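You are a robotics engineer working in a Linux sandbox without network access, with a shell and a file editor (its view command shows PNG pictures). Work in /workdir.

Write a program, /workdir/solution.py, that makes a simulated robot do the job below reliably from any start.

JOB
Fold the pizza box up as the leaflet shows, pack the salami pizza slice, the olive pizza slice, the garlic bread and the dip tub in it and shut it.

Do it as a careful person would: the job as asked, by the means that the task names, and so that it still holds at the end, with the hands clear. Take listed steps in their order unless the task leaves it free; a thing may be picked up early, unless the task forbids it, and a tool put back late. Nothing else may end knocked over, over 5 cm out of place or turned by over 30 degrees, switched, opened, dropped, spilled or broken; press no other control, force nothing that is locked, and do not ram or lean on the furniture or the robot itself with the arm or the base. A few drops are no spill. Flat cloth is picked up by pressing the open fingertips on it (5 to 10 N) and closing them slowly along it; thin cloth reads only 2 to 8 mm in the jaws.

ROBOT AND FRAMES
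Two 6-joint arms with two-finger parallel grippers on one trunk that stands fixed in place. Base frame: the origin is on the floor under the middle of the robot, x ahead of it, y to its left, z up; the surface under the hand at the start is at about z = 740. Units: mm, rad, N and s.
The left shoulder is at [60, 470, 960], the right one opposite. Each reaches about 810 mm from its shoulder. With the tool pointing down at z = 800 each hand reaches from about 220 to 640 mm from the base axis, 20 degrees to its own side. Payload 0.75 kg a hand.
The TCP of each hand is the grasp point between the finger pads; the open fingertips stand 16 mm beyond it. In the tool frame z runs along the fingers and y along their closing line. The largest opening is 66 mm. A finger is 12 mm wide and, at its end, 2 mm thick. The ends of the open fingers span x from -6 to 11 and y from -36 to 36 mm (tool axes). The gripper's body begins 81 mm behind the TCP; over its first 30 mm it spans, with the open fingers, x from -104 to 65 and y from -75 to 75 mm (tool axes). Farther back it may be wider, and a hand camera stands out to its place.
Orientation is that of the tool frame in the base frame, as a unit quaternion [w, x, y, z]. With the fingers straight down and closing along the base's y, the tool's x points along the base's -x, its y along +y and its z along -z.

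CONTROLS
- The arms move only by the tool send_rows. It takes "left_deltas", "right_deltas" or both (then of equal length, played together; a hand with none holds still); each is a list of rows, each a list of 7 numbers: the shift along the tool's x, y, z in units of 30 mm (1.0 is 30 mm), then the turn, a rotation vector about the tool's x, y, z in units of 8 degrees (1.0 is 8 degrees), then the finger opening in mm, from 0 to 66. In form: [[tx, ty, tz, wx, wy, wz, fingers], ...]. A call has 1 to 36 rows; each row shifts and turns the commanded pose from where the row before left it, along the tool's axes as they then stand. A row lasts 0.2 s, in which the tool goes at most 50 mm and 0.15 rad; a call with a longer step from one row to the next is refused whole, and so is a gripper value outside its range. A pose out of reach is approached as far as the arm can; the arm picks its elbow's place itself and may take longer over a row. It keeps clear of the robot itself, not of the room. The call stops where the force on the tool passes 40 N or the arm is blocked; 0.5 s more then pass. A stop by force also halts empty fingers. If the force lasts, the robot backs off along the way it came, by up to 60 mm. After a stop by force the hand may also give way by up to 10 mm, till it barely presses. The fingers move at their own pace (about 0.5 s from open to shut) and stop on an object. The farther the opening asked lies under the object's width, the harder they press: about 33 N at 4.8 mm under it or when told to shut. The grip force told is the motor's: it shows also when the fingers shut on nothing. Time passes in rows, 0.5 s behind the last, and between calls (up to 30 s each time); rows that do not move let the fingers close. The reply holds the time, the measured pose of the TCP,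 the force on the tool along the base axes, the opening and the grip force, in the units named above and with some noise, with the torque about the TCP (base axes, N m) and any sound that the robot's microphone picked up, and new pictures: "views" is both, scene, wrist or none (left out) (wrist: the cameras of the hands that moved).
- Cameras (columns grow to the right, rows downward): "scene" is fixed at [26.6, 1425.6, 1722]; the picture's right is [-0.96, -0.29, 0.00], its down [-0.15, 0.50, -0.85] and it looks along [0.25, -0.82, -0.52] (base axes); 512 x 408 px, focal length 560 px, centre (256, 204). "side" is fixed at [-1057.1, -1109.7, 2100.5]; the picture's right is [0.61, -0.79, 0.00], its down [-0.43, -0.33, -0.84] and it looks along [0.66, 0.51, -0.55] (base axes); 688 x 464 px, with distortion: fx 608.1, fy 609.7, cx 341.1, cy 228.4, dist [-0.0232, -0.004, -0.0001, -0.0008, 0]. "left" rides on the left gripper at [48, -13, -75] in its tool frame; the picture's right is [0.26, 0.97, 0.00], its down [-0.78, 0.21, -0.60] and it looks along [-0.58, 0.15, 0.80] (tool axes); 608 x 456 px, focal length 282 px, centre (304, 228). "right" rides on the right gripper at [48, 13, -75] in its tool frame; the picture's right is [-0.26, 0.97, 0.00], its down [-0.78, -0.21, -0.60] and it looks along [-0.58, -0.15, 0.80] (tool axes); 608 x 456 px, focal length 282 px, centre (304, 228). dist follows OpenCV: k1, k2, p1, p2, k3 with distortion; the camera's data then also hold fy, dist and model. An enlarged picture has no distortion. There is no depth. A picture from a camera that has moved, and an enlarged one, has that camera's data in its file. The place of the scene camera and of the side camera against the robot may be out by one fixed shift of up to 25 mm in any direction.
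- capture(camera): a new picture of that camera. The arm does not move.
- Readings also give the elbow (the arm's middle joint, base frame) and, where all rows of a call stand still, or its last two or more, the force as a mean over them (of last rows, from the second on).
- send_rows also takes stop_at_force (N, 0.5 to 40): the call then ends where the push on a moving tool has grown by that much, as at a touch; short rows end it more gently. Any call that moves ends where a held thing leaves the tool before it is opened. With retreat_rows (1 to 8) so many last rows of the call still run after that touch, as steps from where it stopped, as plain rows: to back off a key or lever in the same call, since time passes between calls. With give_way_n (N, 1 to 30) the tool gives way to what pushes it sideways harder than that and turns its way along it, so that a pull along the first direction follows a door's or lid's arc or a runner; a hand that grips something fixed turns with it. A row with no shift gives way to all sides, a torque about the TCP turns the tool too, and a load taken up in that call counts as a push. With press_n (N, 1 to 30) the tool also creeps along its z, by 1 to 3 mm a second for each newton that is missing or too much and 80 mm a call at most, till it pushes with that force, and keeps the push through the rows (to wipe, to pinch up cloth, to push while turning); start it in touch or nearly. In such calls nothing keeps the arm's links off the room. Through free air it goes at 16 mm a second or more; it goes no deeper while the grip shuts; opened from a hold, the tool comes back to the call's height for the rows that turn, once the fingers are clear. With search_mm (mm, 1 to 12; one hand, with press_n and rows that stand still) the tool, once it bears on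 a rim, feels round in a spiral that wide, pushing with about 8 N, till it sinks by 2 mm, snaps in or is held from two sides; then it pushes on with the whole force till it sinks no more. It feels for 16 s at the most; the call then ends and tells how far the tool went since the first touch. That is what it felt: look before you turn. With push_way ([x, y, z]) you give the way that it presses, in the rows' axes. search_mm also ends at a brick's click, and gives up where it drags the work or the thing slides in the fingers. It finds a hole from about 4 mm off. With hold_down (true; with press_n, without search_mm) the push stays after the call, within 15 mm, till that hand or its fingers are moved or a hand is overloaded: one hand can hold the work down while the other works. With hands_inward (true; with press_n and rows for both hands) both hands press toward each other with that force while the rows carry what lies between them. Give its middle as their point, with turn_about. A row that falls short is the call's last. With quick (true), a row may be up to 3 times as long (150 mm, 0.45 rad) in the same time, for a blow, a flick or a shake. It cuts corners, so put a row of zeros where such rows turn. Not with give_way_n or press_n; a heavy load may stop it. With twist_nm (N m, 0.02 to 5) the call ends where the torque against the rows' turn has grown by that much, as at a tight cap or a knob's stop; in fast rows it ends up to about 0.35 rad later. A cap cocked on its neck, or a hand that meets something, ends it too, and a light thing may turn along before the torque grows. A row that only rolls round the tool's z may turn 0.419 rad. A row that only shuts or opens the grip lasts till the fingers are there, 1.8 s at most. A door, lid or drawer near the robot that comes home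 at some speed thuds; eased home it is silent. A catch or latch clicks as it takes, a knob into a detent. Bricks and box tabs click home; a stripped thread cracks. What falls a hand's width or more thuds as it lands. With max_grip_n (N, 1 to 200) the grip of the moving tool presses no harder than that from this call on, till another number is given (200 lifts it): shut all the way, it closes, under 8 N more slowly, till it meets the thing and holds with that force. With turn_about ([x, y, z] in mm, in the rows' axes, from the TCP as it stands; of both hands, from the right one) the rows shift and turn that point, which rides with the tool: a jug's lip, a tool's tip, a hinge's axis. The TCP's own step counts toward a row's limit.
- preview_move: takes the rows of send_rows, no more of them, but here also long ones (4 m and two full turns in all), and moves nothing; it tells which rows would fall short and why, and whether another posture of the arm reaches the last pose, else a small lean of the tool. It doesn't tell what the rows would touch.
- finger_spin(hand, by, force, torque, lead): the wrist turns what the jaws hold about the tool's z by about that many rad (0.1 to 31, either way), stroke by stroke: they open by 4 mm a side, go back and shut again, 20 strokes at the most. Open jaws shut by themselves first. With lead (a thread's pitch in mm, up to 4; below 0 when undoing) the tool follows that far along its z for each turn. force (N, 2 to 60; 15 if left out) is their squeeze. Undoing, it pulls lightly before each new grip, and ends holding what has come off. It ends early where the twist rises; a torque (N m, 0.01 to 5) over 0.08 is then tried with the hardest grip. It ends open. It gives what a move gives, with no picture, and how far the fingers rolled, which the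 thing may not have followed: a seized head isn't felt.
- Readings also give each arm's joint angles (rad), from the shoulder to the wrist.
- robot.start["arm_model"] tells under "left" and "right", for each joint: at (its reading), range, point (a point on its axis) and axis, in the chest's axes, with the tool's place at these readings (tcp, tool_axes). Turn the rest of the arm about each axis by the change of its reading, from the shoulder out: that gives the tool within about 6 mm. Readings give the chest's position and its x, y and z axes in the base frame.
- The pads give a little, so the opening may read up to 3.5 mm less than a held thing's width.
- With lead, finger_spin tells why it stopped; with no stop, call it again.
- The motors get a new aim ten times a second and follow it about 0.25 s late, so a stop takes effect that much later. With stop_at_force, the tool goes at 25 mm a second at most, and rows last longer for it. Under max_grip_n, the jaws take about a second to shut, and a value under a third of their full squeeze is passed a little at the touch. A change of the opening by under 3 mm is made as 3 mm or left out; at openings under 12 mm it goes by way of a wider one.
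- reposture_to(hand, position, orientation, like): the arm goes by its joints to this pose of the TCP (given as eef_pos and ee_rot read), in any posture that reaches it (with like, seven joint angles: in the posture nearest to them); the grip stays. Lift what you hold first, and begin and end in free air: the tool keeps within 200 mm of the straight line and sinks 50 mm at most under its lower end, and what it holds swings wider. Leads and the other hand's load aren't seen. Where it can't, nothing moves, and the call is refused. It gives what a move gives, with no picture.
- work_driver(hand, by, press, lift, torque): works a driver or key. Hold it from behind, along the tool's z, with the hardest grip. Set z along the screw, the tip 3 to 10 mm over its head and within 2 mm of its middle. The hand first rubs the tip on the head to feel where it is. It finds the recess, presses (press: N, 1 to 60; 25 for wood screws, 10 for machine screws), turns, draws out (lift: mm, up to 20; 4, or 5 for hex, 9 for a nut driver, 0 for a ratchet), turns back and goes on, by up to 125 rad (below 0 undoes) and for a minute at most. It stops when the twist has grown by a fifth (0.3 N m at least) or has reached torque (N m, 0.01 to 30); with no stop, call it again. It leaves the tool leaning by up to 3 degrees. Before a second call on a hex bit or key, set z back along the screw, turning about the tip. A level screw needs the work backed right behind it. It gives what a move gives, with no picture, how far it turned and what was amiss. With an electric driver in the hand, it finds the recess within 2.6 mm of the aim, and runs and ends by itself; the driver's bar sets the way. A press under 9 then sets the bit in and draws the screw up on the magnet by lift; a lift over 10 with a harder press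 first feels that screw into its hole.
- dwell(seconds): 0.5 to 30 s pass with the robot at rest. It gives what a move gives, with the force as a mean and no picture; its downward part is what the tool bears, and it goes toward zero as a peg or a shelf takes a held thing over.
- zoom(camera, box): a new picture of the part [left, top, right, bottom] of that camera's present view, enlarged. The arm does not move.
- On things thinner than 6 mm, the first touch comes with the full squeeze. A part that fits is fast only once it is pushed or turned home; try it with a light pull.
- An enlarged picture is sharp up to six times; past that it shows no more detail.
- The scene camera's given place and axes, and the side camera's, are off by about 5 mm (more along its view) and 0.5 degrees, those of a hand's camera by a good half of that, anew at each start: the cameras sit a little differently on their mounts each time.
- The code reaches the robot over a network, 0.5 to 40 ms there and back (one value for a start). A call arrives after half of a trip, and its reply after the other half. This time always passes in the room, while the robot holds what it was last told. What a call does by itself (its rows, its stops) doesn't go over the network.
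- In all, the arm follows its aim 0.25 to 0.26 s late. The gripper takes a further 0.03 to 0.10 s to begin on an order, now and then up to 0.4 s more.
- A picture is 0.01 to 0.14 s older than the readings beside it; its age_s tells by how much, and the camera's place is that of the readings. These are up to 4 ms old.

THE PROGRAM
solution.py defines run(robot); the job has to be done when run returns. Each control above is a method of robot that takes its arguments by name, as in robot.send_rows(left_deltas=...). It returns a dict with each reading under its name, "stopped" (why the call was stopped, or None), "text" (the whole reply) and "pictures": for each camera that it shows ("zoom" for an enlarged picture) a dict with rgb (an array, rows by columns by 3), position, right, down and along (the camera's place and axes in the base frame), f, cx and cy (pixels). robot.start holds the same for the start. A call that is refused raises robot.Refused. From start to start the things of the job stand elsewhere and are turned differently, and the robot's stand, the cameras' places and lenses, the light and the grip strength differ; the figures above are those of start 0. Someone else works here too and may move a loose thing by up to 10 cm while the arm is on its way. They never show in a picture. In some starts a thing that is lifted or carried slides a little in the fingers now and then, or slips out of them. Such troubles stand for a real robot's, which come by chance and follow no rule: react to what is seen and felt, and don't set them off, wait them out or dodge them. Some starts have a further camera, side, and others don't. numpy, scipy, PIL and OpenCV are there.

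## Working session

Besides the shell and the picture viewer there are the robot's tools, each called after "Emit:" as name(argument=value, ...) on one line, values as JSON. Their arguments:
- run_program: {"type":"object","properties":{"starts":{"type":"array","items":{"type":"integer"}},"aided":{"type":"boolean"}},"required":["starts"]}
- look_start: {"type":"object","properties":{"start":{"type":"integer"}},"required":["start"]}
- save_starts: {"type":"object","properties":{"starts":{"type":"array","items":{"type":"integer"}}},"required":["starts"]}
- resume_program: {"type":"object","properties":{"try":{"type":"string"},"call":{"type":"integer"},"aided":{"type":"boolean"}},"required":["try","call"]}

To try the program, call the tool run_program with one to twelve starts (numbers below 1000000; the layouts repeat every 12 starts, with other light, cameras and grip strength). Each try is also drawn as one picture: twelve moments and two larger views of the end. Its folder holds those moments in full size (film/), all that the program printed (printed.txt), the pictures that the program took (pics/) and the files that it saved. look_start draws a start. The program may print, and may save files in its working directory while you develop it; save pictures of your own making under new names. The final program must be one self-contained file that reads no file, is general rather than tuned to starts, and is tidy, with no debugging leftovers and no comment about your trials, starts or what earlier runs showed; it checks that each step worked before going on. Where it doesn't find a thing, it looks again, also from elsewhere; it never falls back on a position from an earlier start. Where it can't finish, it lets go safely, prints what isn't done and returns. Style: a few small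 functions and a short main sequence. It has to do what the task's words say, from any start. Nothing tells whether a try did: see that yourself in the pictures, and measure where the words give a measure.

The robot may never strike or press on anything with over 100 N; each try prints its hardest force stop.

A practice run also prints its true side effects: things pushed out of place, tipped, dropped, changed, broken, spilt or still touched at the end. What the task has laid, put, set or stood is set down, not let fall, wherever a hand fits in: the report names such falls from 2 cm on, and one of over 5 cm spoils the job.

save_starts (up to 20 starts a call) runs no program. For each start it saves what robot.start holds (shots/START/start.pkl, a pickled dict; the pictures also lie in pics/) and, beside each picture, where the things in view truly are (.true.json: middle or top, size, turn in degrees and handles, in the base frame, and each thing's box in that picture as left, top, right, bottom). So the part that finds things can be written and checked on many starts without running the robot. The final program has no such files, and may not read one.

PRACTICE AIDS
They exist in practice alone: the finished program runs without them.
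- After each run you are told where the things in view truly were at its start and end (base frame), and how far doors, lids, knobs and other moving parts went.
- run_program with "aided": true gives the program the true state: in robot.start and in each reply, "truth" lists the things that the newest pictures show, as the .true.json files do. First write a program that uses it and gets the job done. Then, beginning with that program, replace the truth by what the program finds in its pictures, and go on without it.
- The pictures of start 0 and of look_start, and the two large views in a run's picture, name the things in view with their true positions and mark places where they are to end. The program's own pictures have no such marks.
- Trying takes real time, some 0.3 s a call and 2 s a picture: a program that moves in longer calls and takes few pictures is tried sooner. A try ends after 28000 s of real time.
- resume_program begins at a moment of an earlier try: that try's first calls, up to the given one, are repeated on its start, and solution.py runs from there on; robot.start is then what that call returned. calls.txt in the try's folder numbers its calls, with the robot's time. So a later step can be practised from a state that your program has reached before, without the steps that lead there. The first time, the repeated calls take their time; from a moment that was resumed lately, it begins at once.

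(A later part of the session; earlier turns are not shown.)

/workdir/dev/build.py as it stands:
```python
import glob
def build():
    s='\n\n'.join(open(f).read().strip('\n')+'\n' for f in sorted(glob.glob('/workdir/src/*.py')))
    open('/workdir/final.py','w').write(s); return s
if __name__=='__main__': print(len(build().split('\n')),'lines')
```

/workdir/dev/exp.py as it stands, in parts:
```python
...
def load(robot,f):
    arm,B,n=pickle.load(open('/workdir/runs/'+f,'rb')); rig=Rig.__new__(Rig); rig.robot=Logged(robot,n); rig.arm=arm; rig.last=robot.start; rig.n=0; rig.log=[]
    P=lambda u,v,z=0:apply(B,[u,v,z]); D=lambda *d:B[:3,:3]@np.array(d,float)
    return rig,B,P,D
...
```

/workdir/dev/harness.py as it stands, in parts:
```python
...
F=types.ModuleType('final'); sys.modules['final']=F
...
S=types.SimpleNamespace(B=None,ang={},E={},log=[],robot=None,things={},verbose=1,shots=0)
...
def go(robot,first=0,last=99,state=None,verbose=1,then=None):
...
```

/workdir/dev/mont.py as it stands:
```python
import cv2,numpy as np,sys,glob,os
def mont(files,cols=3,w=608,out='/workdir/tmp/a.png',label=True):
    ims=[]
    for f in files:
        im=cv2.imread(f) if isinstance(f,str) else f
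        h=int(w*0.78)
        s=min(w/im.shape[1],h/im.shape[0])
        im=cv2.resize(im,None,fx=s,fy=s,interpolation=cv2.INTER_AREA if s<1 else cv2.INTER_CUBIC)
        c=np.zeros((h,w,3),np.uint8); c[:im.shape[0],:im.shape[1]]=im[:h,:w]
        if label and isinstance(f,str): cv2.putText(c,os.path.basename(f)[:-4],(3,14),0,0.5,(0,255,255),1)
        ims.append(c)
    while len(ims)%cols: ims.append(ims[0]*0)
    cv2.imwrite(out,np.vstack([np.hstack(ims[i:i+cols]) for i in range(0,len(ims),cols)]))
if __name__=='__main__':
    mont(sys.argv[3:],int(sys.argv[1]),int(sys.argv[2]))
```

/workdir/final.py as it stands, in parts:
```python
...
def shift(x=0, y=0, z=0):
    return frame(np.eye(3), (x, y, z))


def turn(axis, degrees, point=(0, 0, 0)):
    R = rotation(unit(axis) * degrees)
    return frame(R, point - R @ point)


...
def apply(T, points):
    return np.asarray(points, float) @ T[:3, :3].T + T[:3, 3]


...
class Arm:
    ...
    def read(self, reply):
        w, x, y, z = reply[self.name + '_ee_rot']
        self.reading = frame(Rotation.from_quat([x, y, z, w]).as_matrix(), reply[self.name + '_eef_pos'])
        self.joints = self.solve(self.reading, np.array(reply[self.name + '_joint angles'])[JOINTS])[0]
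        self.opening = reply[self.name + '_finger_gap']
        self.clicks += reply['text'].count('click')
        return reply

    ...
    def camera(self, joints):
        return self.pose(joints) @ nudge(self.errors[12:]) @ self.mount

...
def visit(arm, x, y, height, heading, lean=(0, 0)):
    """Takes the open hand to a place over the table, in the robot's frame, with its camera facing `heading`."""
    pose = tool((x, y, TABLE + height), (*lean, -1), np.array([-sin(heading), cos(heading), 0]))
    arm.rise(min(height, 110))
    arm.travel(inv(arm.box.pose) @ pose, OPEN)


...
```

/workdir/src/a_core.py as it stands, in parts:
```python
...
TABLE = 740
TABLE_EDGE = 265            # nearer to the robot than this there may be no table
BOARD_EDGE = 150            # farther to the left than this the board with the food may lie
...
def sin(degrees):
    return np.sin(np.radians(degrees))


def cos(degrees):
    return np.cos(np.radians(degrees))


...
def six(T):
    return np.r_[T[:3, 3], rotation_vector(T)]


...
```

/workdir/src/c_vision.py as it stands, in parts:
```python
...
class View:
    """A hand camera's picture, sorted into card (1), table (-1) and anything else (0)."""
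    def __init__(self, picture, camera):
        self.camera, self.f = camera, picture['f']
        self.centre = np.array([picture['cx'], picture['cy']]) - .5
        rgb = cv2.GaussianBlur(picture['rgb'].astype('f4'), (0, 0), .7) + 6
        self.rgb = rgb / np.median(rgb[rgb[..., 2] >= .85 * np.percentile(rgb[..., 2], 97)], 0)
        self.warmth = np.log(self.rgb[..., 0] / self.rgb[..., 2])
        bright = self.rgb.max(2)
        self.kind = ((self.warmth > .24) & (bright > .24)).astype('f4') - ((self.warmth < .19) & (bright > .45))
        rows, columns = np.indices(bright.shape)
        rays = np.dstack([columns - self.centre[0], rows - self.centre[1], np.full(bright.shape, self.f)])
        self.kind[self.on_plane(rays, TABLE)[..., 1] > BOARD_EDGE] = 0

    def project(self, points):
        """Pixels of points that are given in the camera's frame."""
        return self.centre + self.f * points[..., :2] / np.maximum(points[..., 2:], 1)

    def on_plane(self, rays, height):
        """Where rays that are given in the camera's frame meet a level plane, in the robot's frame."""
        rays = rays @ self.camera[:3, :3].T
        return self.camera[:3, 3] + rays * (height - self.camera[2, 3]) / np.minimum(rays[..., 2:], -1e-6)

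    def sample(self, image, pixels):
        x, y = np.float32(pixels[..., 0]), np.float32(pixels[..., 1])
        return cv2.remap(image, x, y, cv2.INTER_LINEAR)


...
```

```bash
cd /workdir; python3 - <<'E'
import json,numpy as np,glob
for s in range(12):
    T={}
    for f in glob.glob(f'shots/{s}/pics/*.true.json'):
        for t in json.load(open(f))['things']: T[t['name']]=t
    row=[]
    for n in ('dip tub','garlic bread','olive pizza slice','salami pizza slice'):
        t=T[n]; p=np.array(t['centre']); d=p[:2]-(60,470)
        row.append(f"{n[:3]} ({p[0]:.0f},{p[1]:.0f}) r{np.hypot(*d):.0f} a{(t['yaw']-np.degrees(np.arctan2(d[1],d[0])))%360:.0f}")
    print(s,' | '.join(row))
E
cat > solution.py <<'E'
import sys; sys.path.insert(0,'/workdir/dev')
from harness import *
def then(left,right):
    data=[]
    def shot(tag):
        p=S.robot.capture(camera='left')['pictures']['left']
        data.append(dict(tag=tag,pic={k:p[k] for k in ('rgb','f','cx','cy')},camera=left.camera(left.joints),E=S.E['left'],things=dict(S.things)))
    for v in ((330,300,260,0),(440,400,260,-90),(440,230,260,90),(480,330,230,-15)):
        F.visit(left,*v); shot(v)
    for n in ('dip tub','garlic bread','olive pizza slice','salami pizza slice'):
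        x,y,_=S.things[n]['centre']; d=np.array([x-60,y-470]); r=np.hypot(*d)
        F.visit(left,x,y,100,np.degrees(np.arctan2(d[1],d[0])),d/r*max(0,r-540)/250); shot(n)
    pickle.dump(data,open('food.pkl','wb'))
def run(robot): go(robot,0,0,None,verbose=1,then=then)
E
```

```text
0 dip (346,249) r361 a155 | gar (415,284) r401 a151 | oli (501,317) r467 a44 | sal (577,375) r526 a220
1 dip (607,254) r588 a284 | gar (530,265) r513 a292 | oli (440,286) r422 a196 | sal (345,281) r342 a29
2 dip (301,228) r342 a158 | gar (373,259) r377 a153 | oli (461,286) r441 a46 | sal (540,340) r497 a221
3 dip (526,228) r525 a243 | gar (480,291) r457 a245 | oli (434,370) r387 a139 | sal (364,436) r306 a315
4 dip (434,215) r453 a156 | gar (500,257) r489 a154 | oli (583,298) r551 a48 | sal (653,363) r603 a225
5 dip (399,220) r421 a164 | gar (461,268) r449 a161 | oli (539,317) r503 a54 | sal (603,388) r549 a230
6 dip (388,320) r361 a98 | gar (463,297) r439 a102 | oli (548,261) r531 a4 | sal (643,251) r623 a187
7 dip (673,209) r666 a277 | gar (598,231) r589 a284 | oli (513,265) r497 a186 | sal (418,274) r408 a16
8 dip (407,268) r402 a123 | gar (485,272) r469 a124 | oli (577,267) r555 a22 | sal (669,290) r635 a202
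9 dip (275,226) r325 a174 | gar (339,271) r343 a166 | oli (419,316) r391 a56 | sal (485,385) r433 a229
10 dip (339,307) r323 a125 | gar (417,313) r390 a125 | oli (509,312) r476 a22 | sal (601,338) r557 a202
11 dip (431,227) r443 a135 | gar (508,243) r502 a135 | oli (599,254) r581 a32 | sal (687,292) r652 a211
```

Emit:
run_program(starts=[13,16,18,19,21,22], aided=true)

```text
start 13: the program ran to its end; ended at 78 s after 42 calls; force stops 0; side effects: none; picture: runs/074_start13/film.png
truly, at the start (base frame, mm): pizza box middle [384.0, -146.0, 741.0], turned 176.0 degrees; salami pizza slice middle [345.0, 281.0, 762.0], turned -5.0 degrees; pizza box inside top [384.0, -147.0, 743.0], turned 176.0 degrees; olive pizza slice middle [440.0, 286.0, 762.0], turned 170.0 degrees; garlic bread middle [530.0, 265.0, 761.0], turned -92.0 degrees; dip tub middle [607.0, 254.0, 763.0], turned -98.0 degrees; pizza box right front ear middle [272.0, -11.0, 741.0], turned to -0.0 degrees (shut 90.0, open 0.0); pizza box right side middle [264.0, -138.0, 741.0], turned to 0.0 degrees (shut 90.0, open 0.0); pizza box front wall middle [392.0, -20.0, 741.0], turned to -0.0 degrees (shut 90.0, open 0.0); pizza box wall top middle [394.0, 7.0, 741.0], turned to 0.0 degrees (shut 90.0, open 0.0); pizza box inner wall middle [396.0, 34.0, 741.0], turned to 0.0 degrees (shut 90.0, open 0.0); pizza board middle [467.0, 273.0, 746.0], turned -98.0 degrees; pizza box right back ear middle [256.0, -263.0, 741.0], turned to 0.0 degrees (shut 90.0, open 0.0); pizza box back wall middle [376.0, -271.0, 741.0], turned to -0.0 degrees (shut 90.0, open 0.0); pizza box left front ear middle [513.0, -26.0, 741.0], turned to -0.0 degrees (shut 90.0, open 0.0); pizza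 box left side middle [504.0, -154.0, 741.0], turned to 0.0 degrees (shut 90.0, open 0.0)
truly, at the end (base frame, mm): pizza box middle [384.0, -146.0, 741.0], turned 176.0 degrees; salami pizza slice middle [345.0, 281.0, 762.0], turned -5.0 degrees; pizza box inside top [384.0, -147.0, 743.0], turned 176.0 degrees; olive pizza slice middle [440.0, 286.0, 762.0], turned 170.0 degrees; garlic bread middle [530.0, 265.0, 761.0], turned -92.0 degrees; dip tub middle [607.0, 254.0, 763.0], turned -98.0 degrees; pizza board middle [467.0, 273.0, 746.0], turned -98.0 degrees; pizza box inner wall middle [396.0, 34.0, 741.0], turned to 0.0 degrees (shut 90.0, open 0.0); pizza box lid middle [368.0, -391.0, 741.0], turned to 0.0 degrees (shut 90.0, open 0.0); pizza box lid flap middle [361.0, -507.0, 741.0], turned to 0.0 degrees (shut 90.0, open 0.0); pizza box wall top middle [394.0, 7.0, 741.0], turned to 0.0 degrees (shut 90.0, open 0.0); pizza box left lid wing middle [479.0, -402.0, 741.0], turned to 0.0 degrees (shut 90.0, open 0.0); pizza box right lid wing middle [257.0, -388.0, 741.0], turned to 0.0 degrees (shut 90.0, open 0.0); pizza box right front ear middle [272.0, -11.0, 741.0], turned to -0.0 degrees (shut 90.0, open 0.0); pizza box front wall middle [392.0, -20.0, 741.0], turned to -0.0 degrees (shut 90.0, open 0.0); pizza box back wall middle [376.0, -271.0, 741.0], turned to -0.0 degrees (shut 90.0, open 0.0)
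truly, parts that move: pizza box right front ear turns from 90 (shut) to 0 (open) degrees: -0 at the start, -0 to -0 on the way, -0 at the end; pizza box right side turns from 90 (shut) to 0 (open) degrees: 0 at the start, 0 to 0 on the way, 0 at the end; pizza box front wall turns from 90 (shut) to 0 (open) degrees: -0 at the start, -0 to -0 on the way, -0 at the end; pizza box wall top turns from 90 (shut) to 0 (open) degrees: 0 at the start, 0 to 0 on the way, 0 at the end; pizza box inner wall turns from 90 (shut) to 0 (open) degrees: 0 at the start, 0 to 0 on the way, 0 at the end; pizza box right back ear turns from 90 (shut) to 0 (open) degrees: 0 at the start, 0 to 0 on the way, 0 at the end; pizza box back wall turns from 90 (shut) to 0 (open) degrees: -0 at the start, -0 to -0 on the way, -0 at the end; pizza box left front ear turns from 90 (shut) to 0 (open) degrees: -0 at the start, -0 to -0 on the way, -0 at the end

== s0 @26 (384,-146,176) 
52s

start 16: the program ran to its end; ended at 92 s after 49 calls; force stops 0; side effects: none; picture: runs/074_start16/film.png
truly, at the start (base frame, mm): pizza box middle [435.0, -149.0, 741.0], turned 158.0 degrees; salami pizza slice middle [653.0, 363.0, 762.0], turned -145.0 degrees; pizza box inside top [435.0, -150.0, 743.0], turned 158.0 degrees; olive pizza slice middle [583.0, 298.0, 762.0], turned 30.0 degrees; garlic bread middle [500.0, 257.0, 761.0], turned 128.0 degrees; dip tub middle [434.0, 215.0, 763.0], turned 122.0 degrees; pizza box right side middle [323.0, -104.0, 741.0], turned to 0.0 degrees (shut 90.0, open 0.0); pizza box right front ear middle [371.0, 14.0, 741.0], turned to -0.0 degrees (shut 90.0, open 0.0); pizza box front wall middle [482.0, -32.0, 741.0], turned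 to -0.0 degrees (shut 90.0, open 0.0); pizza box wall top middle [492.0, -7.0, 741.0], turned to -0.0 degrees (shut 90.0, open 0.0); pizza box right back ear middle [277.0, -220.0, 741.0], turned to 0.0 degrees (shut 90.0, open 0.0); pizza box inner wall middle [502.0, 18.0, 741.0], turned to 0.0 degrees (shut 90.0, open 0.0); pizza box back wall middle [388.0, -265.0, 741.0], turned to -0.0 degrees (shut 90.0, open 0.0); pizza box left side middle [547.0, -194.0, 741.0], turned to 0.0 degrees (shut 90.0, open 0.0); pizza board middle [554.0, 290.0, 746.0], turned 122.0 degrees; pizza box left front ear middle [595.0, -75.0, 741.0], turned to -0.0 degrees (shut 90.0, open 0.0)
truly, at the end (base frame, mm): pizza box middle [382.0, -133.0, 742.0], turned 161.0 degrees; salami pizza slice middle [653.0, 363.0, 762.0], turned -145.0 degrees; pizza box inside top [381.0, -135.0, 743.0], turned 161.0 degrees; olive pizza slice middle [583.0, 298.0, 762.0], turned 30.0 degrees; garlic bread middle [500.0, 257.0, 761.0], turned 128.0 degrees; dip tub middle [434.0, 215.0, 763.0], turned 122.0 degrees; pizza board middle [554.0, 290.0, 746.0], turned 122.0 degrees; pizza box left lid wing middle [406.0, -405.0, 742.0], turned to 0.0 degrees (shut 90.0, open 0.0); pizza box lid middle [302.0, -366.0, 741.0], turned to 0.0 degrees (shut 90.0, open 0.0); pizza box lid flap middle [264.0, -476.0, 742.0], turned to 0.0 degrees (shut 90.0, open 0.0); pizza box left back ear middle [455.0, -291.0, 742.0], turned to 0.1 degrees (shut 90.0, open 0.0); pizza box back wall middle [341.0, -252.0, 742.0], turned to -0.0 degrees (shut 90.0, open 0.0); pizza box right lid wing middle [196.0, -333.0, 741.0], turned to 0.0 degrees (shut 90.0, open 0.0); pizza box right back ear middle [227.0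, -212.0, 742.0], turned to 0.3 degrees (shut 90.0, open 0.0); pizza box inner wall middle [441.0, 37.0, 742.0], turned to -0.0 degrees (shut 90.0, open 0.0); pizza box left side middle [496.0, -172.0, 742.0], turned to 0.1 degrees (shut 90.0, open 0.0)
truly, parts that move: pizza box right side turns from 90 (shut) to 0 (open) degrees: 0 at the start, 0 to 0.2 on the way, 0.2 at the end; pizza box right front ear turns from 90 (shut) to 0 (open) degrees: -0 at the start, -0 to -0 on the way, -0 at the end; pizza box front wall turns from 90 (shut) to 0 (open) degrees: -0 at the start, -0 to 0.3 on the way, 0.3 at the end; pizza box wall top turns from 90 (shut) to 0 (open) degrees: -0 at the start, -0 to -0 on the way, -0 at the end; pizza box right back ear turns from 90 (shut) to 0 (open) degrees: 0 at the start, 0 to 0.3 on the way, 0.3 at the end; pizza box inner wall turns from 90 (shut) to 0 (open) degrees: 0 at the start, 0 to 0 on the way, -0 at the end; pizza box back wall turns from 90 (shut) to 0 (open) degrees: -0 at the start, -0 to -0 on the way, -0 at the end; pizza box left side turns from 90 (shut) to 0 (open) degrees: 0 at the start, 0 to 0.1 on the way, 0.1 at the end

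== s0 @33 (382,-133,161) 
61s

start 18: the program ran to its end; ended at 138 s after 79 calls; force stops 0; side effects: none; picture: runs/074_start18/film.png
truly, at the start (base frame, mm): pizza box middle [447.0, -327.0, 741.0], turned -173.0 degrees; salami pizza slice middle [643.0, 251.0, 762.0], turned 166.0 degrees; pizza box inside top [448.0, -328.0, 743.0], turned -173.0 degrees; olive pizza slice middle [548.0, 261.0, 762.0], turned -19.0 degrees; garlic bread middle [463.0, 297.0, 761.0], turned 79.0 degrees; dip tub middle [388.0, 320.0, 763.0], turned 73.0 degrees; pizza board middle [523.0, 278.0, 746.0], turned 73.0 degrees; pizza box inner wall middle [424.0, -148.0, 741.0], turned to 0.0 degrees (shut 90.0, open 0.0); pizza box right front ear middle [311.0, -216.0, 741.0], turned to -0.0 degrees (shut 90.0, open 0.0); pizza box wall top middle [428.0, -175.0, 741.0], turned to -0.0 degrees (shut 90.0, open 0.0); pizza box front wall middle [431.0, -202.0, 741.0], turned to -0.0 degrees (shut 90.0, open 0.0); pizza box left front ear middle [550.0, -185.0, 741.0], turned to -0.0 degrees (shut 90.0, open 0.0); pizza box right side middle [328.0, -342.0, 741.0], turned to 0.0 degrees (shut 90.0, open 0.0); pizza box left side middle [567.0, -311.0, 741.0], turned to 0.0 degrees (shut 90.0, open 0.0)
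truly, at the end (base frame, mm): pizza box middle [335.0, -155.0, 741.0], turned 179.0 degrees; salami pizza slice middle [643.0, 251.0, 762.0], turned 166.0 degrees; pizza box inside top [335.0, -157.0, 743.0], turned 179.0 degrees; olive pizza slice middle [548.0, 261.0, 762.0], turned -19.0 degrees; garlic bread middle [463.0, 297.0, 761.0], turned 79.0 degrees; dip tub middle [388.0, 320.0, 763.0], turned 73.0 degrees; pizza board middle [523.0, 278.0, 746.0], turned 73.0 degrees; pizza box lid middle [332.0, -401.0, 741.0], turned to 0.0 degrees (shut 90.0, open 0.0); pizza box left lid wing middle [443.0, -406.0, 742.0], turned to 0.6 degrees (shut 90.0, open 0.0); pizza box lid flap middle [331.0, -517.0, 742.0], turned to 0.3 degrees (shut 90.0, open 0.0); pizza box right lid wing middle [221.0, -403.0, 742.0], turned to 0.2 degrees (shut 90.0, open 0.0); pizza box back wall middle [333.0, -281.0, 741.0], turned to -0.0 degrees (shut 90.0, open 0.0); pizza box left back ear middle [454.0, -281.0, 742.0], turned to 0.2 degrees (shut 90.0, open 0.0); pizza box right back ear middle [213.0, -279.0, 742.0], turned to 0.2 degrees (shut 90.0, open 0.0); pizza box left front ear middle [457.0, -29.0, 742.0], turned to 0.0 degrees (shut 90.0, open 0.0); pizza box inner wall middle [337.0, 25.0, 742.0], turned to 0.0 degrees (shut 90.0, open 0.0)
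truly, parts that move: pizza box inner wall turns from 90 (shut) to 0 (open) degrees: 0 at the start, 0 to 0 on the way, 0 at the end; pizza box right front ear turns from 90 (shut) to 0 (open) degrees: -0 at the start, -0 to -0 on the way, 0 at the end; pizza box wall top turns from 90 (shut) to 0 (open) degrees: -0 at the start, -0 to -0 on the way, 0 at the end; pizza box front wall turns from 90 (shut) to 0 (open) degrees: -0 at the start, -0 to 0.1 on the way, 0.1 at the end; pizza box left front ear turns from 90 (shut) to 0 (open) degrees: -0 at the start, -0 to -0 on the way, 0 at the end; pizza box right side turns from 90 (shut) to 0 (open) degrees: 0 at the start, 0 to 0.1 on the way, 0.1 at the end; pizza box left side turns from 90 (shut) to 0 (open) degrees: 0 at the start, 0 to 0.2 on the way, 0.2 at the end; pizza box right back ear turns from 90 (shut) to 0 (open) degrees: 0 at the start, 0 to 0.2 on the way, 0.2 at the end
[e-1,-6,2] [e-1,-6,2] 
== s0 @63 (335,-155,179) 
97s

start 19: the program ran to its end; ended at 93 s after 49 calls; force stops 0; side effects: none; picture: runs/074_start19/film.png
truly, at the start (base frame, mm): pizza box middle [350.0, -73.0, 741.0], turned 171.0 degrees; salami pizza slice middle [418.0, 274.0, 762.0], turned -13.0 degrees; pizza box inside top [350.0, -74.0, 743.0], turned 171.0 degrees; olive pizza slice middle [513.0, 265.0, 762.0], turned 162.0 degrees; garlic bread middle [598.0, 231.0, 761.0], turned -100.0 degrees; dip tub middle [673.0, 209.0, 763.0], turned -106.0 degrees; pizza box right side middle [231.0, -54.0, 741.0], turned to 0.0 degrees (shut 90.0, open 0.0); pizza box right front ear middle [250.0, 72.0, 741.0], turned to -0.0 degrees (shut 90.0, open 0.0); pizza box right back ear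 middle [212.0, -178.0, 741.0], turned to 0.0 degrees (shut 90.0, open 0.0); pizza box front wall middle [369.0, 52.0, 741.0], turned to -0.0 degrees (shut 90.0, open 0.0); pizza box back wall middle [331.0, -197.0, 741.0], turned to -0.0 degrees (shut 90.0, open 0.0); pizza box wall top middle [373.0, 79.0, 741.0], turned to -0.0 degrees (shut 90.0, open 0.0); pizza box left side middle [469.0, -91.0, 741.0], turned to 0.0 degrees (shut 90.0, open 0.0); pizza box inner wall middle [377.0, 105.0, 741.0], turned to 0.0 degrees (shut 90.0, open 0.0); pizza box left front ear middle [488.0, 35.0, 741.0], turned to -0.0 degrees (shut 90.0, open 0.0); pizza box left back ear middle [450.0, -215.0, 741.0], turned to 0.0 degrees (shut 90.0, open 0.0)
truly, at the end (base frame, mm): pizza box middle [374.0, -159.0, 741.0], turned 170.0 degrees; salami pizza slice middle [418.0, 274.0, 762.0], turned -13.0 degrees; pizza box inside top [374.0, -161.0, 743.0], turned 170.0 degrees; olive pizza slice middle [513.0, 265.0, 762.0], turned 162.0 degrees; garlic bread middle [598.0, 231.0, 761.0], turned -100.0 degrees; dip tub middle [673.0, 209.0, 763.0], turned -106.0 degrees; pizza board middle [538.0, 249.0, 746.0], turned -106.0 degrees; pizza box lid middle [332.0, -402.0, 742.0], turned to -0.0 degrees (shut 90.0, open 0.0); pizza box left lid wing middle [441.0, -424.0, 742.0], turned to 0.1 degrees (shut 90.0, open 0.0); pizza box inner wall middle [405.0, 18.0, 742.0], turned to -0.0 degrees (shut 90.0, open 0.0); pizza box lid flap middle [312.0, -516.0, 742.0], turned to 0.0 degrees (shut 90.0, open 0.0); pizza box wall top middle [400.0, -9.0, 742.0], turned to 0.0 degrees (shut 90.0, open 0.0); pizza box right lid wing middle [222.0, -386.0, 742.0], turned to 0.0 degrees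 (shut 90.0, open 0.0); pizza box back wall middle [353.0, -283.0, 742.0], turned to 0.0 degrees (shut 90.0, open 0.0); pizza box left back ear middle [471.0, -303.0, 742.0], turned to 0.3 degrees (shut 90.0, open 0.0); pizza box front wall middle [396.0, -36.0, 742.0], turned to 0.1 degrees (shut 90.0, open 0.0)
truly, parts that move: pizza box right side turns from 90 (shut) to 0 (open) degrees: 0 at the start, 0 to 0.4 on the way, 0.4 at the end; pizza box right front ear turns from 90 (shut) to 0 (open) degrees: -0 at the start, -0 to 0.2 on the way, 0.2 at the end; pizza box right back ear turns from 90 (shut) to 0 (open) degrees: 0 at the start, 0 to 0.2 on the way, 0.2 at the end; pizza box front wall turns from 90 (shut) to 0 (open) degrees: -0 at the start, -0 to 0.1 on the way, 0.1 at the end; pizza box back wall turns from 90 (shut) to 0 (open) degrees: -0 at the start, -0 to -0 on the way, 0 at the end; pizza box wall top turns from 90 (shut) to 0 (open) degrees: -0 at the start, -0 to -0 on the way, 0 at the end; pizza box left side turns from 90 (shut) to 0 (open) degrees: 0 at the start, 0 to 0.3 on the way, 0.3 at the end; pizza box inner wall turns from 90 (shut) to 0 (open) degrees: 0 at the start, 0 to 0 on the way, -0 at the end
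[e-1,4,1] 
== s0 @33 (374,-159,170) 
61s

start 21: the program ran to its end; ended at 91 s after 49 calls; force stops 0; side effects: none; picture: runs/074_start21/film.png
truly, at the start (base frame, mm): pizza box middle [313.0, -106.0, 741.0], turned 143.0 degrees; salami pizza slice middle [485.0, 385.0, 762.0], turned -142.0 degrees; pizza box inside top [312.0, -107.0, 743.0], turned 143.0 degrees; olive pizza slice middle [419.0, 316.0, 762.0], turned 33.0 degrees; garlic bread middle [339.0, 271.0, 761.0], turned 131.0 degrees; dip tub middle [275.0, 226.0, 763.0], turned 125.0 degrees; pizza box right front ear middle [294.0, 69.0, 741.0], turned to 0.0 degrees (shut 90.0, open 0.0); pizza box right side middle [217.0, -33.0, 741.0], turned to 0.0 degrees (shut 90.0, open 0.0); pizza box front wall middle [389.0, -5.0, 741.0], turned to -0.0 degrees (shut 90.0, open 0.0); pizza box wall top middle [406.0, 17.0, 741.0], turned to -0.0 degrees (shut 90.0, open 0.0); pizza box inner wall middle [422.0, 38.0, 741.0], turned to -0.0 degrees (shut 90.0, open 0.0); pizza board middle [390.0, 307.0, 746.0], turned 125.0 degrees; pizza box right back ear middle [142.0, -133.0, 741.0], turned to 0.0 degrees (shut 90.0, open 0.0); pizza box left front ear middle [486.0, -76.0, 741.0], turned to -0.0 degrees (shut 90.0, open 0.0); pizza box back wall middle [238.0, -206.0, 741.0], turned to -0.0 degrees (shut 90.0, open 0.0); pizza box left side middle [410.0, -178.0, 741.0], turned to 0.0 degrees (shut 90.0, open 0.0)
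truly, at the end (base frame, mm): pizza box middle [384.0, -107.0, 741.0], turned 141.0 degrees; salami pizza slice middle [485.0, 385.0, 762.0], turned -142.0 degrees; pizza box inside top [383.0, -109.0, 743.0], turned 141.0 degrees; olive pizza slice middle [419.0, 316.0, 762.0], turned 33.0 degrees; garlic bread middle [339.0, 271.0, 761.0], turned 131.0 degrees; dip tub middle [275.0, 226.0, 763.0], turned 125.0 degrees; pizza board middle [390.0, 307.0, 746.0], turned 125.0 degrees; pizza box left lid wing middle [314.0, -371.0, 742.0], turned to 0.0 degrees (shut 90.0, open 0.0); pizza box left back ear middle [399.0, -281.0, 742.0], turned to 0.1 degrees (shut 90.0, open 0.0); pizza box lid middle [229.0, -299.0, 742.0], turned to -0.0 degrees (shut 90.0, open 0.0); pizza box right front ear middle [371.0, 67.0, 742.0], turned to 0.0 degrees (shut 90.0, open 0.0); pizza box lid flap middle [156.0, -389.0, 741.0], turned to 0.0 degrees (shut 90.0, open 0.0); pizza box inner wall middle [498.0, 32.0, 742.0], turned to 0.0 degrees (shut 90.0, open 0.0); pizza box back wall middle [305.0, -205.0, 742.0], turned to 0.0 degrees (shut 90.0, open 0.0); pizza box wall top middle [481.0, 12.0, 742.0], turned to 0.0 degrees (shut 90.0, open 0.0); pizza box left side middle [478.0, -183.0, 742.0], turned to 0.1 degrees (shut 90.0, open 0.0)
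truly, parts that move: pizza box right front ear turns from 90 (shut) to 0 (open) degrees: 0 at the start, 0 to 0 on the way, 0 at the end; pizza box right side turns from 90 (shut) to 0 (open) degrees: 0 at the start, 0 to 0.1 on the way, 0.1 at the end; pizza box front wall turns from 90 (shut) to 0 (open) degrees: -0 at the start, -0 to 0.1 on the way, 0.1 at the end; pizza box wall top turns from 90 (shut) to 0 (open) degrees: -0 at the start, -0 to -0 on the way, 0 at the end; pizza box inner wall turns from 90 (shut) to 0 (open) degrees: -0 at the start, -0 to -0 on the way, 0 at the end; pizza box right back ear turns from 90 (shut) to 0 (open) degrees: 0 at the start, 0 to 0.2 on the way, 0.2 at the end; pizza box left front ear turns from 90 (shut) to 0 (open) degrees: -0 at the start, -0 to -0 on the way, -0 at the end; pizza box back wall turns from 90 (shut) to 0 (open) degrees: -0 at the start, -0 to 0.1 on the way, 0 at the end
[e-6,4,2] 
== s0 @33 (384,-107,141) 
63s

start 22: the program ran to its end; ended at 148 s after 85 calls; force stops 0; side effects: none; picture: runs/074_start22/film.png
truly, at the start (base frame, mm): pizza box middle [358.0, -57.0, 741.0], turned -162.0 degrees; salami pizza slice middle [601.0, 338.0, 762.0], turned -172.0 degrees; pizza box inside top [358.0, -59.0, 743.0], turned -162.0 degrees; olive pizza slice middle [509.0, 312.0, 762.0], turned 3.0 degrees; garlic bread middle [417.0, 313.0, 761.0], turned 101.0 degrees; dip tub middle [339.0, 307.0, 763.0], turned 95.0 degrees; pizza box front wall middle [318.0, 62.0, 741.0], turned to -0.0 degrees (shut 90.0, open 0.0); pizza board middle [479.0, 319.0, 746.0], turned 95.0 degrees; pizza box left side middle [472.0, -19.0, 741.0], turned to 0.0 degrees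 (shut 90.0, open 0.0); pizza box right side middle [243.0, -96.0, 741.0], turned to 0.0 degrees (shut 90.0, open 0.0); pizza box wall top middle [309.0, 88.0, 741.0], turned to 0.0 degrees (shut 90.0, open 0.0); pizza box inner wall middle [301.0, 113.0, 741.0], turned to 0.0 degrees (shut 90.0, open 0.0); pizza box back wall middle [398.0, -177.0, 741.0], turned to -0.0 degrees (shut 90.0, open 0.0); pizza box left front ear middle [432.0, 102.0, 741.0], turned to -0.0 degrees (shut 90.0, open 0.0); pizza box right front ear middle [203.0, 25.0, 741.0], turned to -0.0 degrees (shut 90.0, open 0.0); pizza box left back ear middle [512.0, -138.0, 741.0], turned to 0.0 degrees (shut 90.0, open 0.0)
truly, at the end (base frame, mm): pizza box middle [327.0, -152.0, 742.0], turned -180.0 degrees; salami pizza slice middle [601.0, 338.0, 762.0], turned -172.0 degrees; pizza box inside top [327.0, -153.0, 743.0], turned -180.0 degrees; olive pizza slice middle [509.0, 312.0, 762.0], turned 3.0 degrees; garlic bread middle [417.0, 313.0, 761.0], turned 101.0 degrees; dip tub middle [339.0, 307.0, 763.0], turned 95.0 degrees; pizza board middle [479.0, 319.0, 746.0], turned 95.0 degrees; pizza box lid middle [327.0, -398.0, 741.0], turned to 0.0 degrees (shut 90.0, open 0.0); pizza box left lid wing middle [438.0, -401.0, 742.0], turned to 0.5 degrees (shut 90.0, open 0.0); pizza box lid flap middle [327.0, -514.0, 742.0], turned to 0.2 degrees (shut 90.0, open 0.0); pizza box right lid wing middle [216.0, -401.0, 742.0], turned to 0.3 degrees (shut 90.0, open 0.0); pizza box back wall middle [327.0, -278.0, 742.0], turned to -0.0 degrees (shut 90.0, open 0.0); pizza box left back ear middle [447.0, -277.0, 742.0], turned to 0.1 degrees (shut 90.0, open 0.0); pizza box right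 back ear middle [207.0, -277.0, 742.0], turned to 0.1 degrees (shut 90.0, open 0.0); pizza box left front ear middle [447.0, -24.0, 742.0], turned to 0.1 degrees (shut 90.0, open 0.0); pizza box left side middle [448.0, -152.0, 742.0], turned to 0.1 degrees (shut 90.0, open 0.0)
truly, parts that move: pizza box front wall turns from 90 (shut) to 0 (open) degrees: -0 at the start, -0 to 0.1 on the way, 0 at the end; pizza box left side turns from 90 (shut) to 0 (open) degrees: 0 at the start, 0 to 0.1 on the way, 0.1 at the end; pizza box right side turns from 90 (shut) to 0 (open) degrees: 0 at the start, 0 to 0.2 on the way, 0.2 at the end; pizza box wall top turns from 90 (shut) to 0 (open) degrees: 0 at the start, 0 to 0 on the way, 0 at the end; pizza box inner wall turns from 90 (shut) to 0 (open) degrees: 0 at the start, 0 to 0 on the way, 0 at the end; pizza box back wall turns from 90 (shut) to 0 (open) degrees: -0 at the start, -0.1 to -0 on the way, -0 at the end; pizza box left front ear turns from 90 (shut) to 0 (open) degrees: -0 at the start, -0 to 0.1 on the way, 0.1 at the end; pizza box right front ear turns from 90 (shut) to 0 (open) degrees: -0 at the start, -0 to -0 on the way, 0 at the end
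[e-1,-5,1] [e-3,-6,1] [e-0,-5,2] [e-3,-7,3] [e-1,-7,0] [e-1,-7,3] 
== s0 @69 (327,-152,180) 
104s
```

```bash
cd /workdir
cat > dev/fooddata.py <<'E'
import sys,glob; sys.path.insert(0,'/workdir/dev')
from harness import *
from mont import mont
import cv2
def load(pat='074*'):
    D=[]
    for f in sorted(glob.glob(f'/workdir/runs/{pat}/food.pkl')):
        for d in pickle.load(open(f,'rb')): d['run']=f.split('/')[-2]; D.append(d)
    return D
def top(v,T,half,s,im=None):
    g=np.arange(-half,half,1/s); P=np.dstack([*np.meshgrid(g,-g),np.zeros((len(g),len(g)))])
    return v.sample(v.rgb if im is None else im,v.project(F.apply(F.inv(v.camera)@T,P)))
E
python3 - <<'E'
import sys; sys.path.insert(0,'/workdir/dev')
from fooddata import *
D=load(); ims=[]
for n in ('salami pizza slice','olive pizza slice','garlic bread','dip tub'):
    for d in D:
        if d['tag']!=n: continue
        v=F.View(d['pic'],d['E']@d['camera']); t=d['things'][n]
        h={'s':14,'o':14,'g':18,'d':21}[n[0]]
        T=F.shift(*t['centre'][:2],752+h)@F.turn(F.Z,t['yaw'])
        im=np.uint8(np.clip(top(v,T,55,2.5)*215,0,255))[...,::-1].copy()
        for k in range(-50,51,10):
            cv2.circle(im,(int(137.5+k*2.5),137),1,(255,0,0),-1); cv2.circle(im,(137,int(137.5+k*2.5)),1,(255,0,0),-1)
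        ims.append(im)
mont(ims,6,275)
E
```

```text
(no output)
```

View /workdir/tmp/a.png

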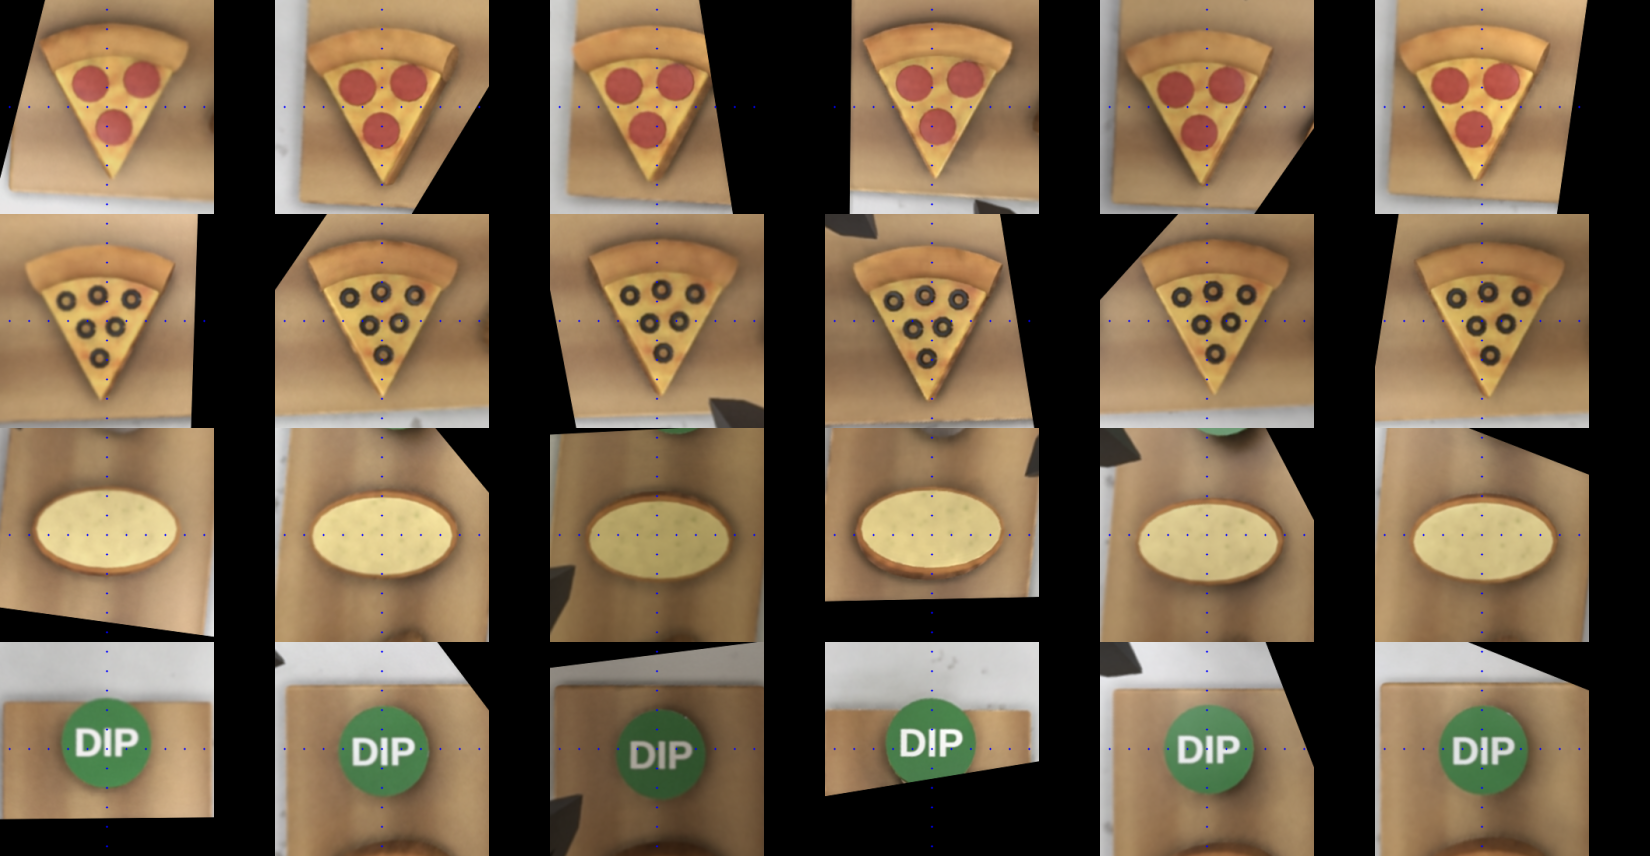

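```bash
cd /workdir; python3 - <<'E'
s=open('src/c_vision.py').read()
old=s[s.index("        rgb = cv2.GaussianBlur"):s.index("    def project")]
new='''        rgb = cv2.GaussianBlur(picture['rgb'].astype('f4'), (0, 0), .7) + 6
        rows, columns = np.indices(rgb.shape[:2])
        rays = np.dstack([columns - self.centre[0], rows - self.centre[1], np.full(rows.shape, self.f)])
        x, y, _ = np.moveaxis(self.on_plane(rays, TABLE), 2, 0)
        work = rgb[(x > TABLE_EDGE) & (x < 720) & (abs(y + 100) < 550)]
        self.rgb = rgb / np.median(work[work[:, 2] >= .85 * np.percentile(work[:, 2], 96)], 0)
        warmth, bright = np.log(self.rgb[..., 0] / self.rgb[..., 2]), self.rgb.max(2)
        self.kind = ((warmth > .24) & (bright > .24)).astype('f4') - ((warmth < .19) & (bright > .45))
        self.kind[y > BOARD_EDGE] = 0

'''
s=s.replace(old,new)
open('src/c_vision.py','w').write(s)
E
grep -n warmth src/*.py dev/harness.py dev/dbg.py | grep -v c_vision
cat > src/g_food.py <<'E'
# ---------------------------------------------------------------- the food

Food = namedtuple('Food', 'name top outline marks tint grips')


def oval(a, b, x=0, y=0):
    return np.array([(x + a * cos(t), y + b * sin(t)) for t in range(0, 360, 10)])


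def soft(value, no, yes):
    return np.clip((value - no) / (yes - no), 0, 1)


def red(r, g, b):
    return soft(np.log(r / g), .45, .7)


def black(r, g, b):
    return soft(r / cv2.dilate(r, np.ones((13, 13))), .75, .5) * soft(cv2.blur(np.log(r / b), (13, 13)), .4, .55)


def pale(r, g, b):
    return soft(np.log(r / g), .2, .12) * soft(np.log(r / b), .2, .32)


def green(r, g, b):
    return soft(np.log(g / r), .1, .3)


# A food's frame lies under its middle.  It is known by marks of one tint on its top; a grip is (x, y, closing line).
SLICE = np.array([(0, -41)] + [(82 * sin(t), 82 * cos(t) - 41) for t in range(-28, 29, 7)])
SLICE_GRIPS = [(0, 2, 0), (12, 18, 118), (-12, 18, 62)]
FOODS = [Food('salami pizza slice', 14, SLICE, [oval(9.5, 9.5, x, y) for x, y in ((-11, 9), (15.5, 11), (1, -13))],
              red, SLICE_GRIPS),
         Food('olive pizza slice', 14, SLICE, [oval(5.3, 5.3, x, y) for x, y in (
             (-17.5, 11), (-1, 14), (16, 12.5), (-7, -3), (8, -1.5), (0, -18.5))], black, SLICE_GRIPS),
         Food('garlic bread', 18, oval(39, 23), [oval(36, 20.5)], pale, [(0, 0, 90)]),
         Food('dip tub', 21, oval(23, 23), [oval(23, 23)], green, [(0, 0, line) for line in range(0, 180, 30)])]


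def stencil(food, yaw):
    """Weights, one to the mm, that give the share of tint on a food's marks less the share just around them."""
    marks = [np.int32((mark @ turn(Z, yaw)[:2, :2].T + 45) * 16) for mark in food.marks]
    on = cv2.resize(cv2.fillPoly(np.zeros((364, 364), 'f4'), [m + 6 for m in marks], 1, shift=2), (91, 91),
                    interpolation=cv2.INTER_AREA)
    around = cv2.dilate(on, cv2.getStructuringElement(cv2.MORPH_ELLIPSE, (9, 9))) - on
    return on / on.sum() - around / around.sum()


def spot(view, food, x, y, reach, ground=BOARD):
    """The food's pose in the robot's frame if the picture shows it within `reach` of (x, y), else None."""
    steps = np.arange(-reach - 45, reach + 46)
    plane = np.dstack([*np.meshgrid(x + steps, y + steps), np.full((len(steps),) * 2, ground + food.top)])
    tint = food.tint(*cv2.split(view.sample(view.rgb, view.project(apply(inv(view.camera), plane))) + 1e-3))

    def match(yaw):
        _, score, _, place = cv2.minMaxLoc(cv2.matchTemplate(tint, stencil(food, yaw), cv2.TM_CCORR))
        return score, yaw, *place

    yaw = max(map(match, range(0, 360, 10)))[1]
    score, yaw, column, row = max(map(match, range(yaw - 6, yaw + 7)))
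    spot.score = score
    return shift(x - reach + column, y - reach + row, ground) @ turn(Z, yaw) if score > .5 else None
E
sed -i 's/^TABLE_EDGE = 265 /BOARD = 752                 # top of the board that the food lies on\nTABLE_EDGE = 265 /' src/a_core.py
cat > dev/foodtest.py <<'E'
import sys; sys.path.insert(0,'/workdir/dev')
from fooddata import *
D=load(); t0=time.time(); last=None
for d in D:
    if d['run']!=last: last=d['run']; print('\n',last)
    v=F.View(d['pic'],d['E']@d['camera']); row=[]
    for f in F.FOODS:
        t=d['things'][f.name]; c=t['centre']
        if isinstance(d['tag'],str) and d['tag']!=f.name: continue
        T=F.spot(v,f,480,280,250) if not isinstance(d['tag'],str) else F.spot(v,f,*c[:2],110)
        if T is None: row.append(f'{f.name[:3]} --{F.spot.score:.2f}'); continue
        e=F.six(F.inv(F.shift(*c[:2],752)@F.turn(F.Z,t['yaw']))@T); a=e[5] if 'slice' in f.name else (e[5]+90)%180-90 if 'bread' in f.name else 0
        row.append(f"{f.name[:3]} {F.spot.score:.2f} {e[0]:.0f},{e[1]:.0f},{a:.0f}"+('!!!' if np.hypot(*e[:2])>15 or abs(a)>8 else ''))
    print(' | '.join(row),end='\n' if not isinstance(d['tag'],str) else ' / ')
print(time.time()-t0)
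E
python3 dev/foodtest.py
```

```text
 074_start13
sal --0.42 | oli --0.33 | gar 0.81 -1,3,0 | dip 0.65 -1,2,0
sal --0.01 | oli --0.21 | gar 0.80 -0,4,0 | dip --0.00
sal 0.52 -0,4,1 | oli --0.42 | gar 0.95 -1,2,0 | dip 0.71 -1,2,0
sal --0.00 | oli --0.33 | gar 0.93 -0,3,0 | dip 0.69 -1,3,0
dip 0.77 -0,3,0 / gar 0.93 -0,3,-1 / oli 0.77 -4,-1,-1 / sal 0.74 3,3,1 / 
 074_start16
sal 0.63 -1,-2,2 | oli --0.39 | gar 0.92 1,0,1 | dip 0.70 2,-0,0
sal 0.73 1,-1,2 | oli 0.55 -3,1,-1 | gar 0.92 0,2,0 | dip 0.65 2,1,0
sal --0.43 | oli 0.65 -0,4,0 | gar 0.93 3,0,1 | dip 0.72 2,-0,0
sal 0.73 -1,-0,2 | oli 0.61 0,2,0 | gar 0.93 0,0,1 | dip 0.71 1,-1,0
dip 0.77 1,-1,0 / gar 0.94 0,0,1 / oli 0.81 0,1,0 / sal 0.88 -2,1,1 / 
 074_start18
sal 0.61 -3,0,1 | oli --0.38 | gar 0.92 1,-2,0 | dip 0.70 2,-2,0
sal --0.00 | oli --0.35 | gar 0.93 2,-3,0 | dip 0.65 3,-2,0
sal 0.79 -4,0,1 | oli 0.65 1,3,-1 | gar 0.93 1,-2,0 | dip 0.68 1,-3,0
sal 0.70 -5,1,1 | oli 0.62 3,2,-1 | gar 0.93 1,-3,1 | dip --0.00
dip 0.79 2,-3,0 / gar 0.93 0,-2,-1 / oli 0.80 3,2,-1 / sal 0.87 -7,1,-0 / 
 074_start19
sal 0.64 1,3,-0 | oli 0.64 -2,-2,-1 | gar 0.91 -1,2,0 | dip 0.65 -2,-1,0
sal --0.29 | oli 0.63 -2,-2,-1 | gar 0.67 4,2,14!!! | dip --0.00
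sal --0.40 | oli 0.71 -2,-2,-1 | gar 0.69 -3,2,-4 | dip --0.00
sal --0.13 | oli 0.69 -3,-1,-1 | gar 0.85 -2,3,-1 | dip 0.69 -2,1,0
dip 0.74 -1,3,0 / gar 0.94 -1,3,0 / oli 0.80 -3,-1,-1 / sal 0.82 1,3,-0 / 
 074_start21
sal 0.70 -2,0,-1 | oli 0.62 0,2,-1 | gar 0.94 1,0,0 | dip --0.04
sal 0.54 -4,0,-1 | oli --0.34 | gar --0.32 | dip --0.00
sal 0.69 -3,-1,2 | oli 0.57 2,3,-0 | gar 0.93 1,-1,1 | dip 0.71 0,-1,0
sal 0.76 -4,0,-1 | oli --0.24 | gar --0.40 | dip --0.00
dip 0.77 1,-1,0 / gar 0.93 0,-4,1 / oli 0.78 4,1,-0 / sal 0.85 -5,0,1 / 
 074_start22
sal 0.64 -0,0,1 | oli --0.48 | gar 0.94 1,2,0 | dip 0.72 0,1,0
sal 0.73 -2,1,0 | oli 0.62 1,1,-1 | gar 0.70 1,-0,-1 | dip 0.50 1,-1,0
sal --0.45 | oli 0.59 -1,3,0 | gar 0.93 2,2,0 | dip 0.71 0,1,0
sal 0.75 -3,0,0 | oli 0.74 1,2,-2 | gar --0.35 | dip --0.00
dip 0.78 1,-0,0 / gar 0.94 0,-3,-1 / oli 0.80 4,1,-1 / sal 0.88 -6,2,0 / 28.849793195724487
```

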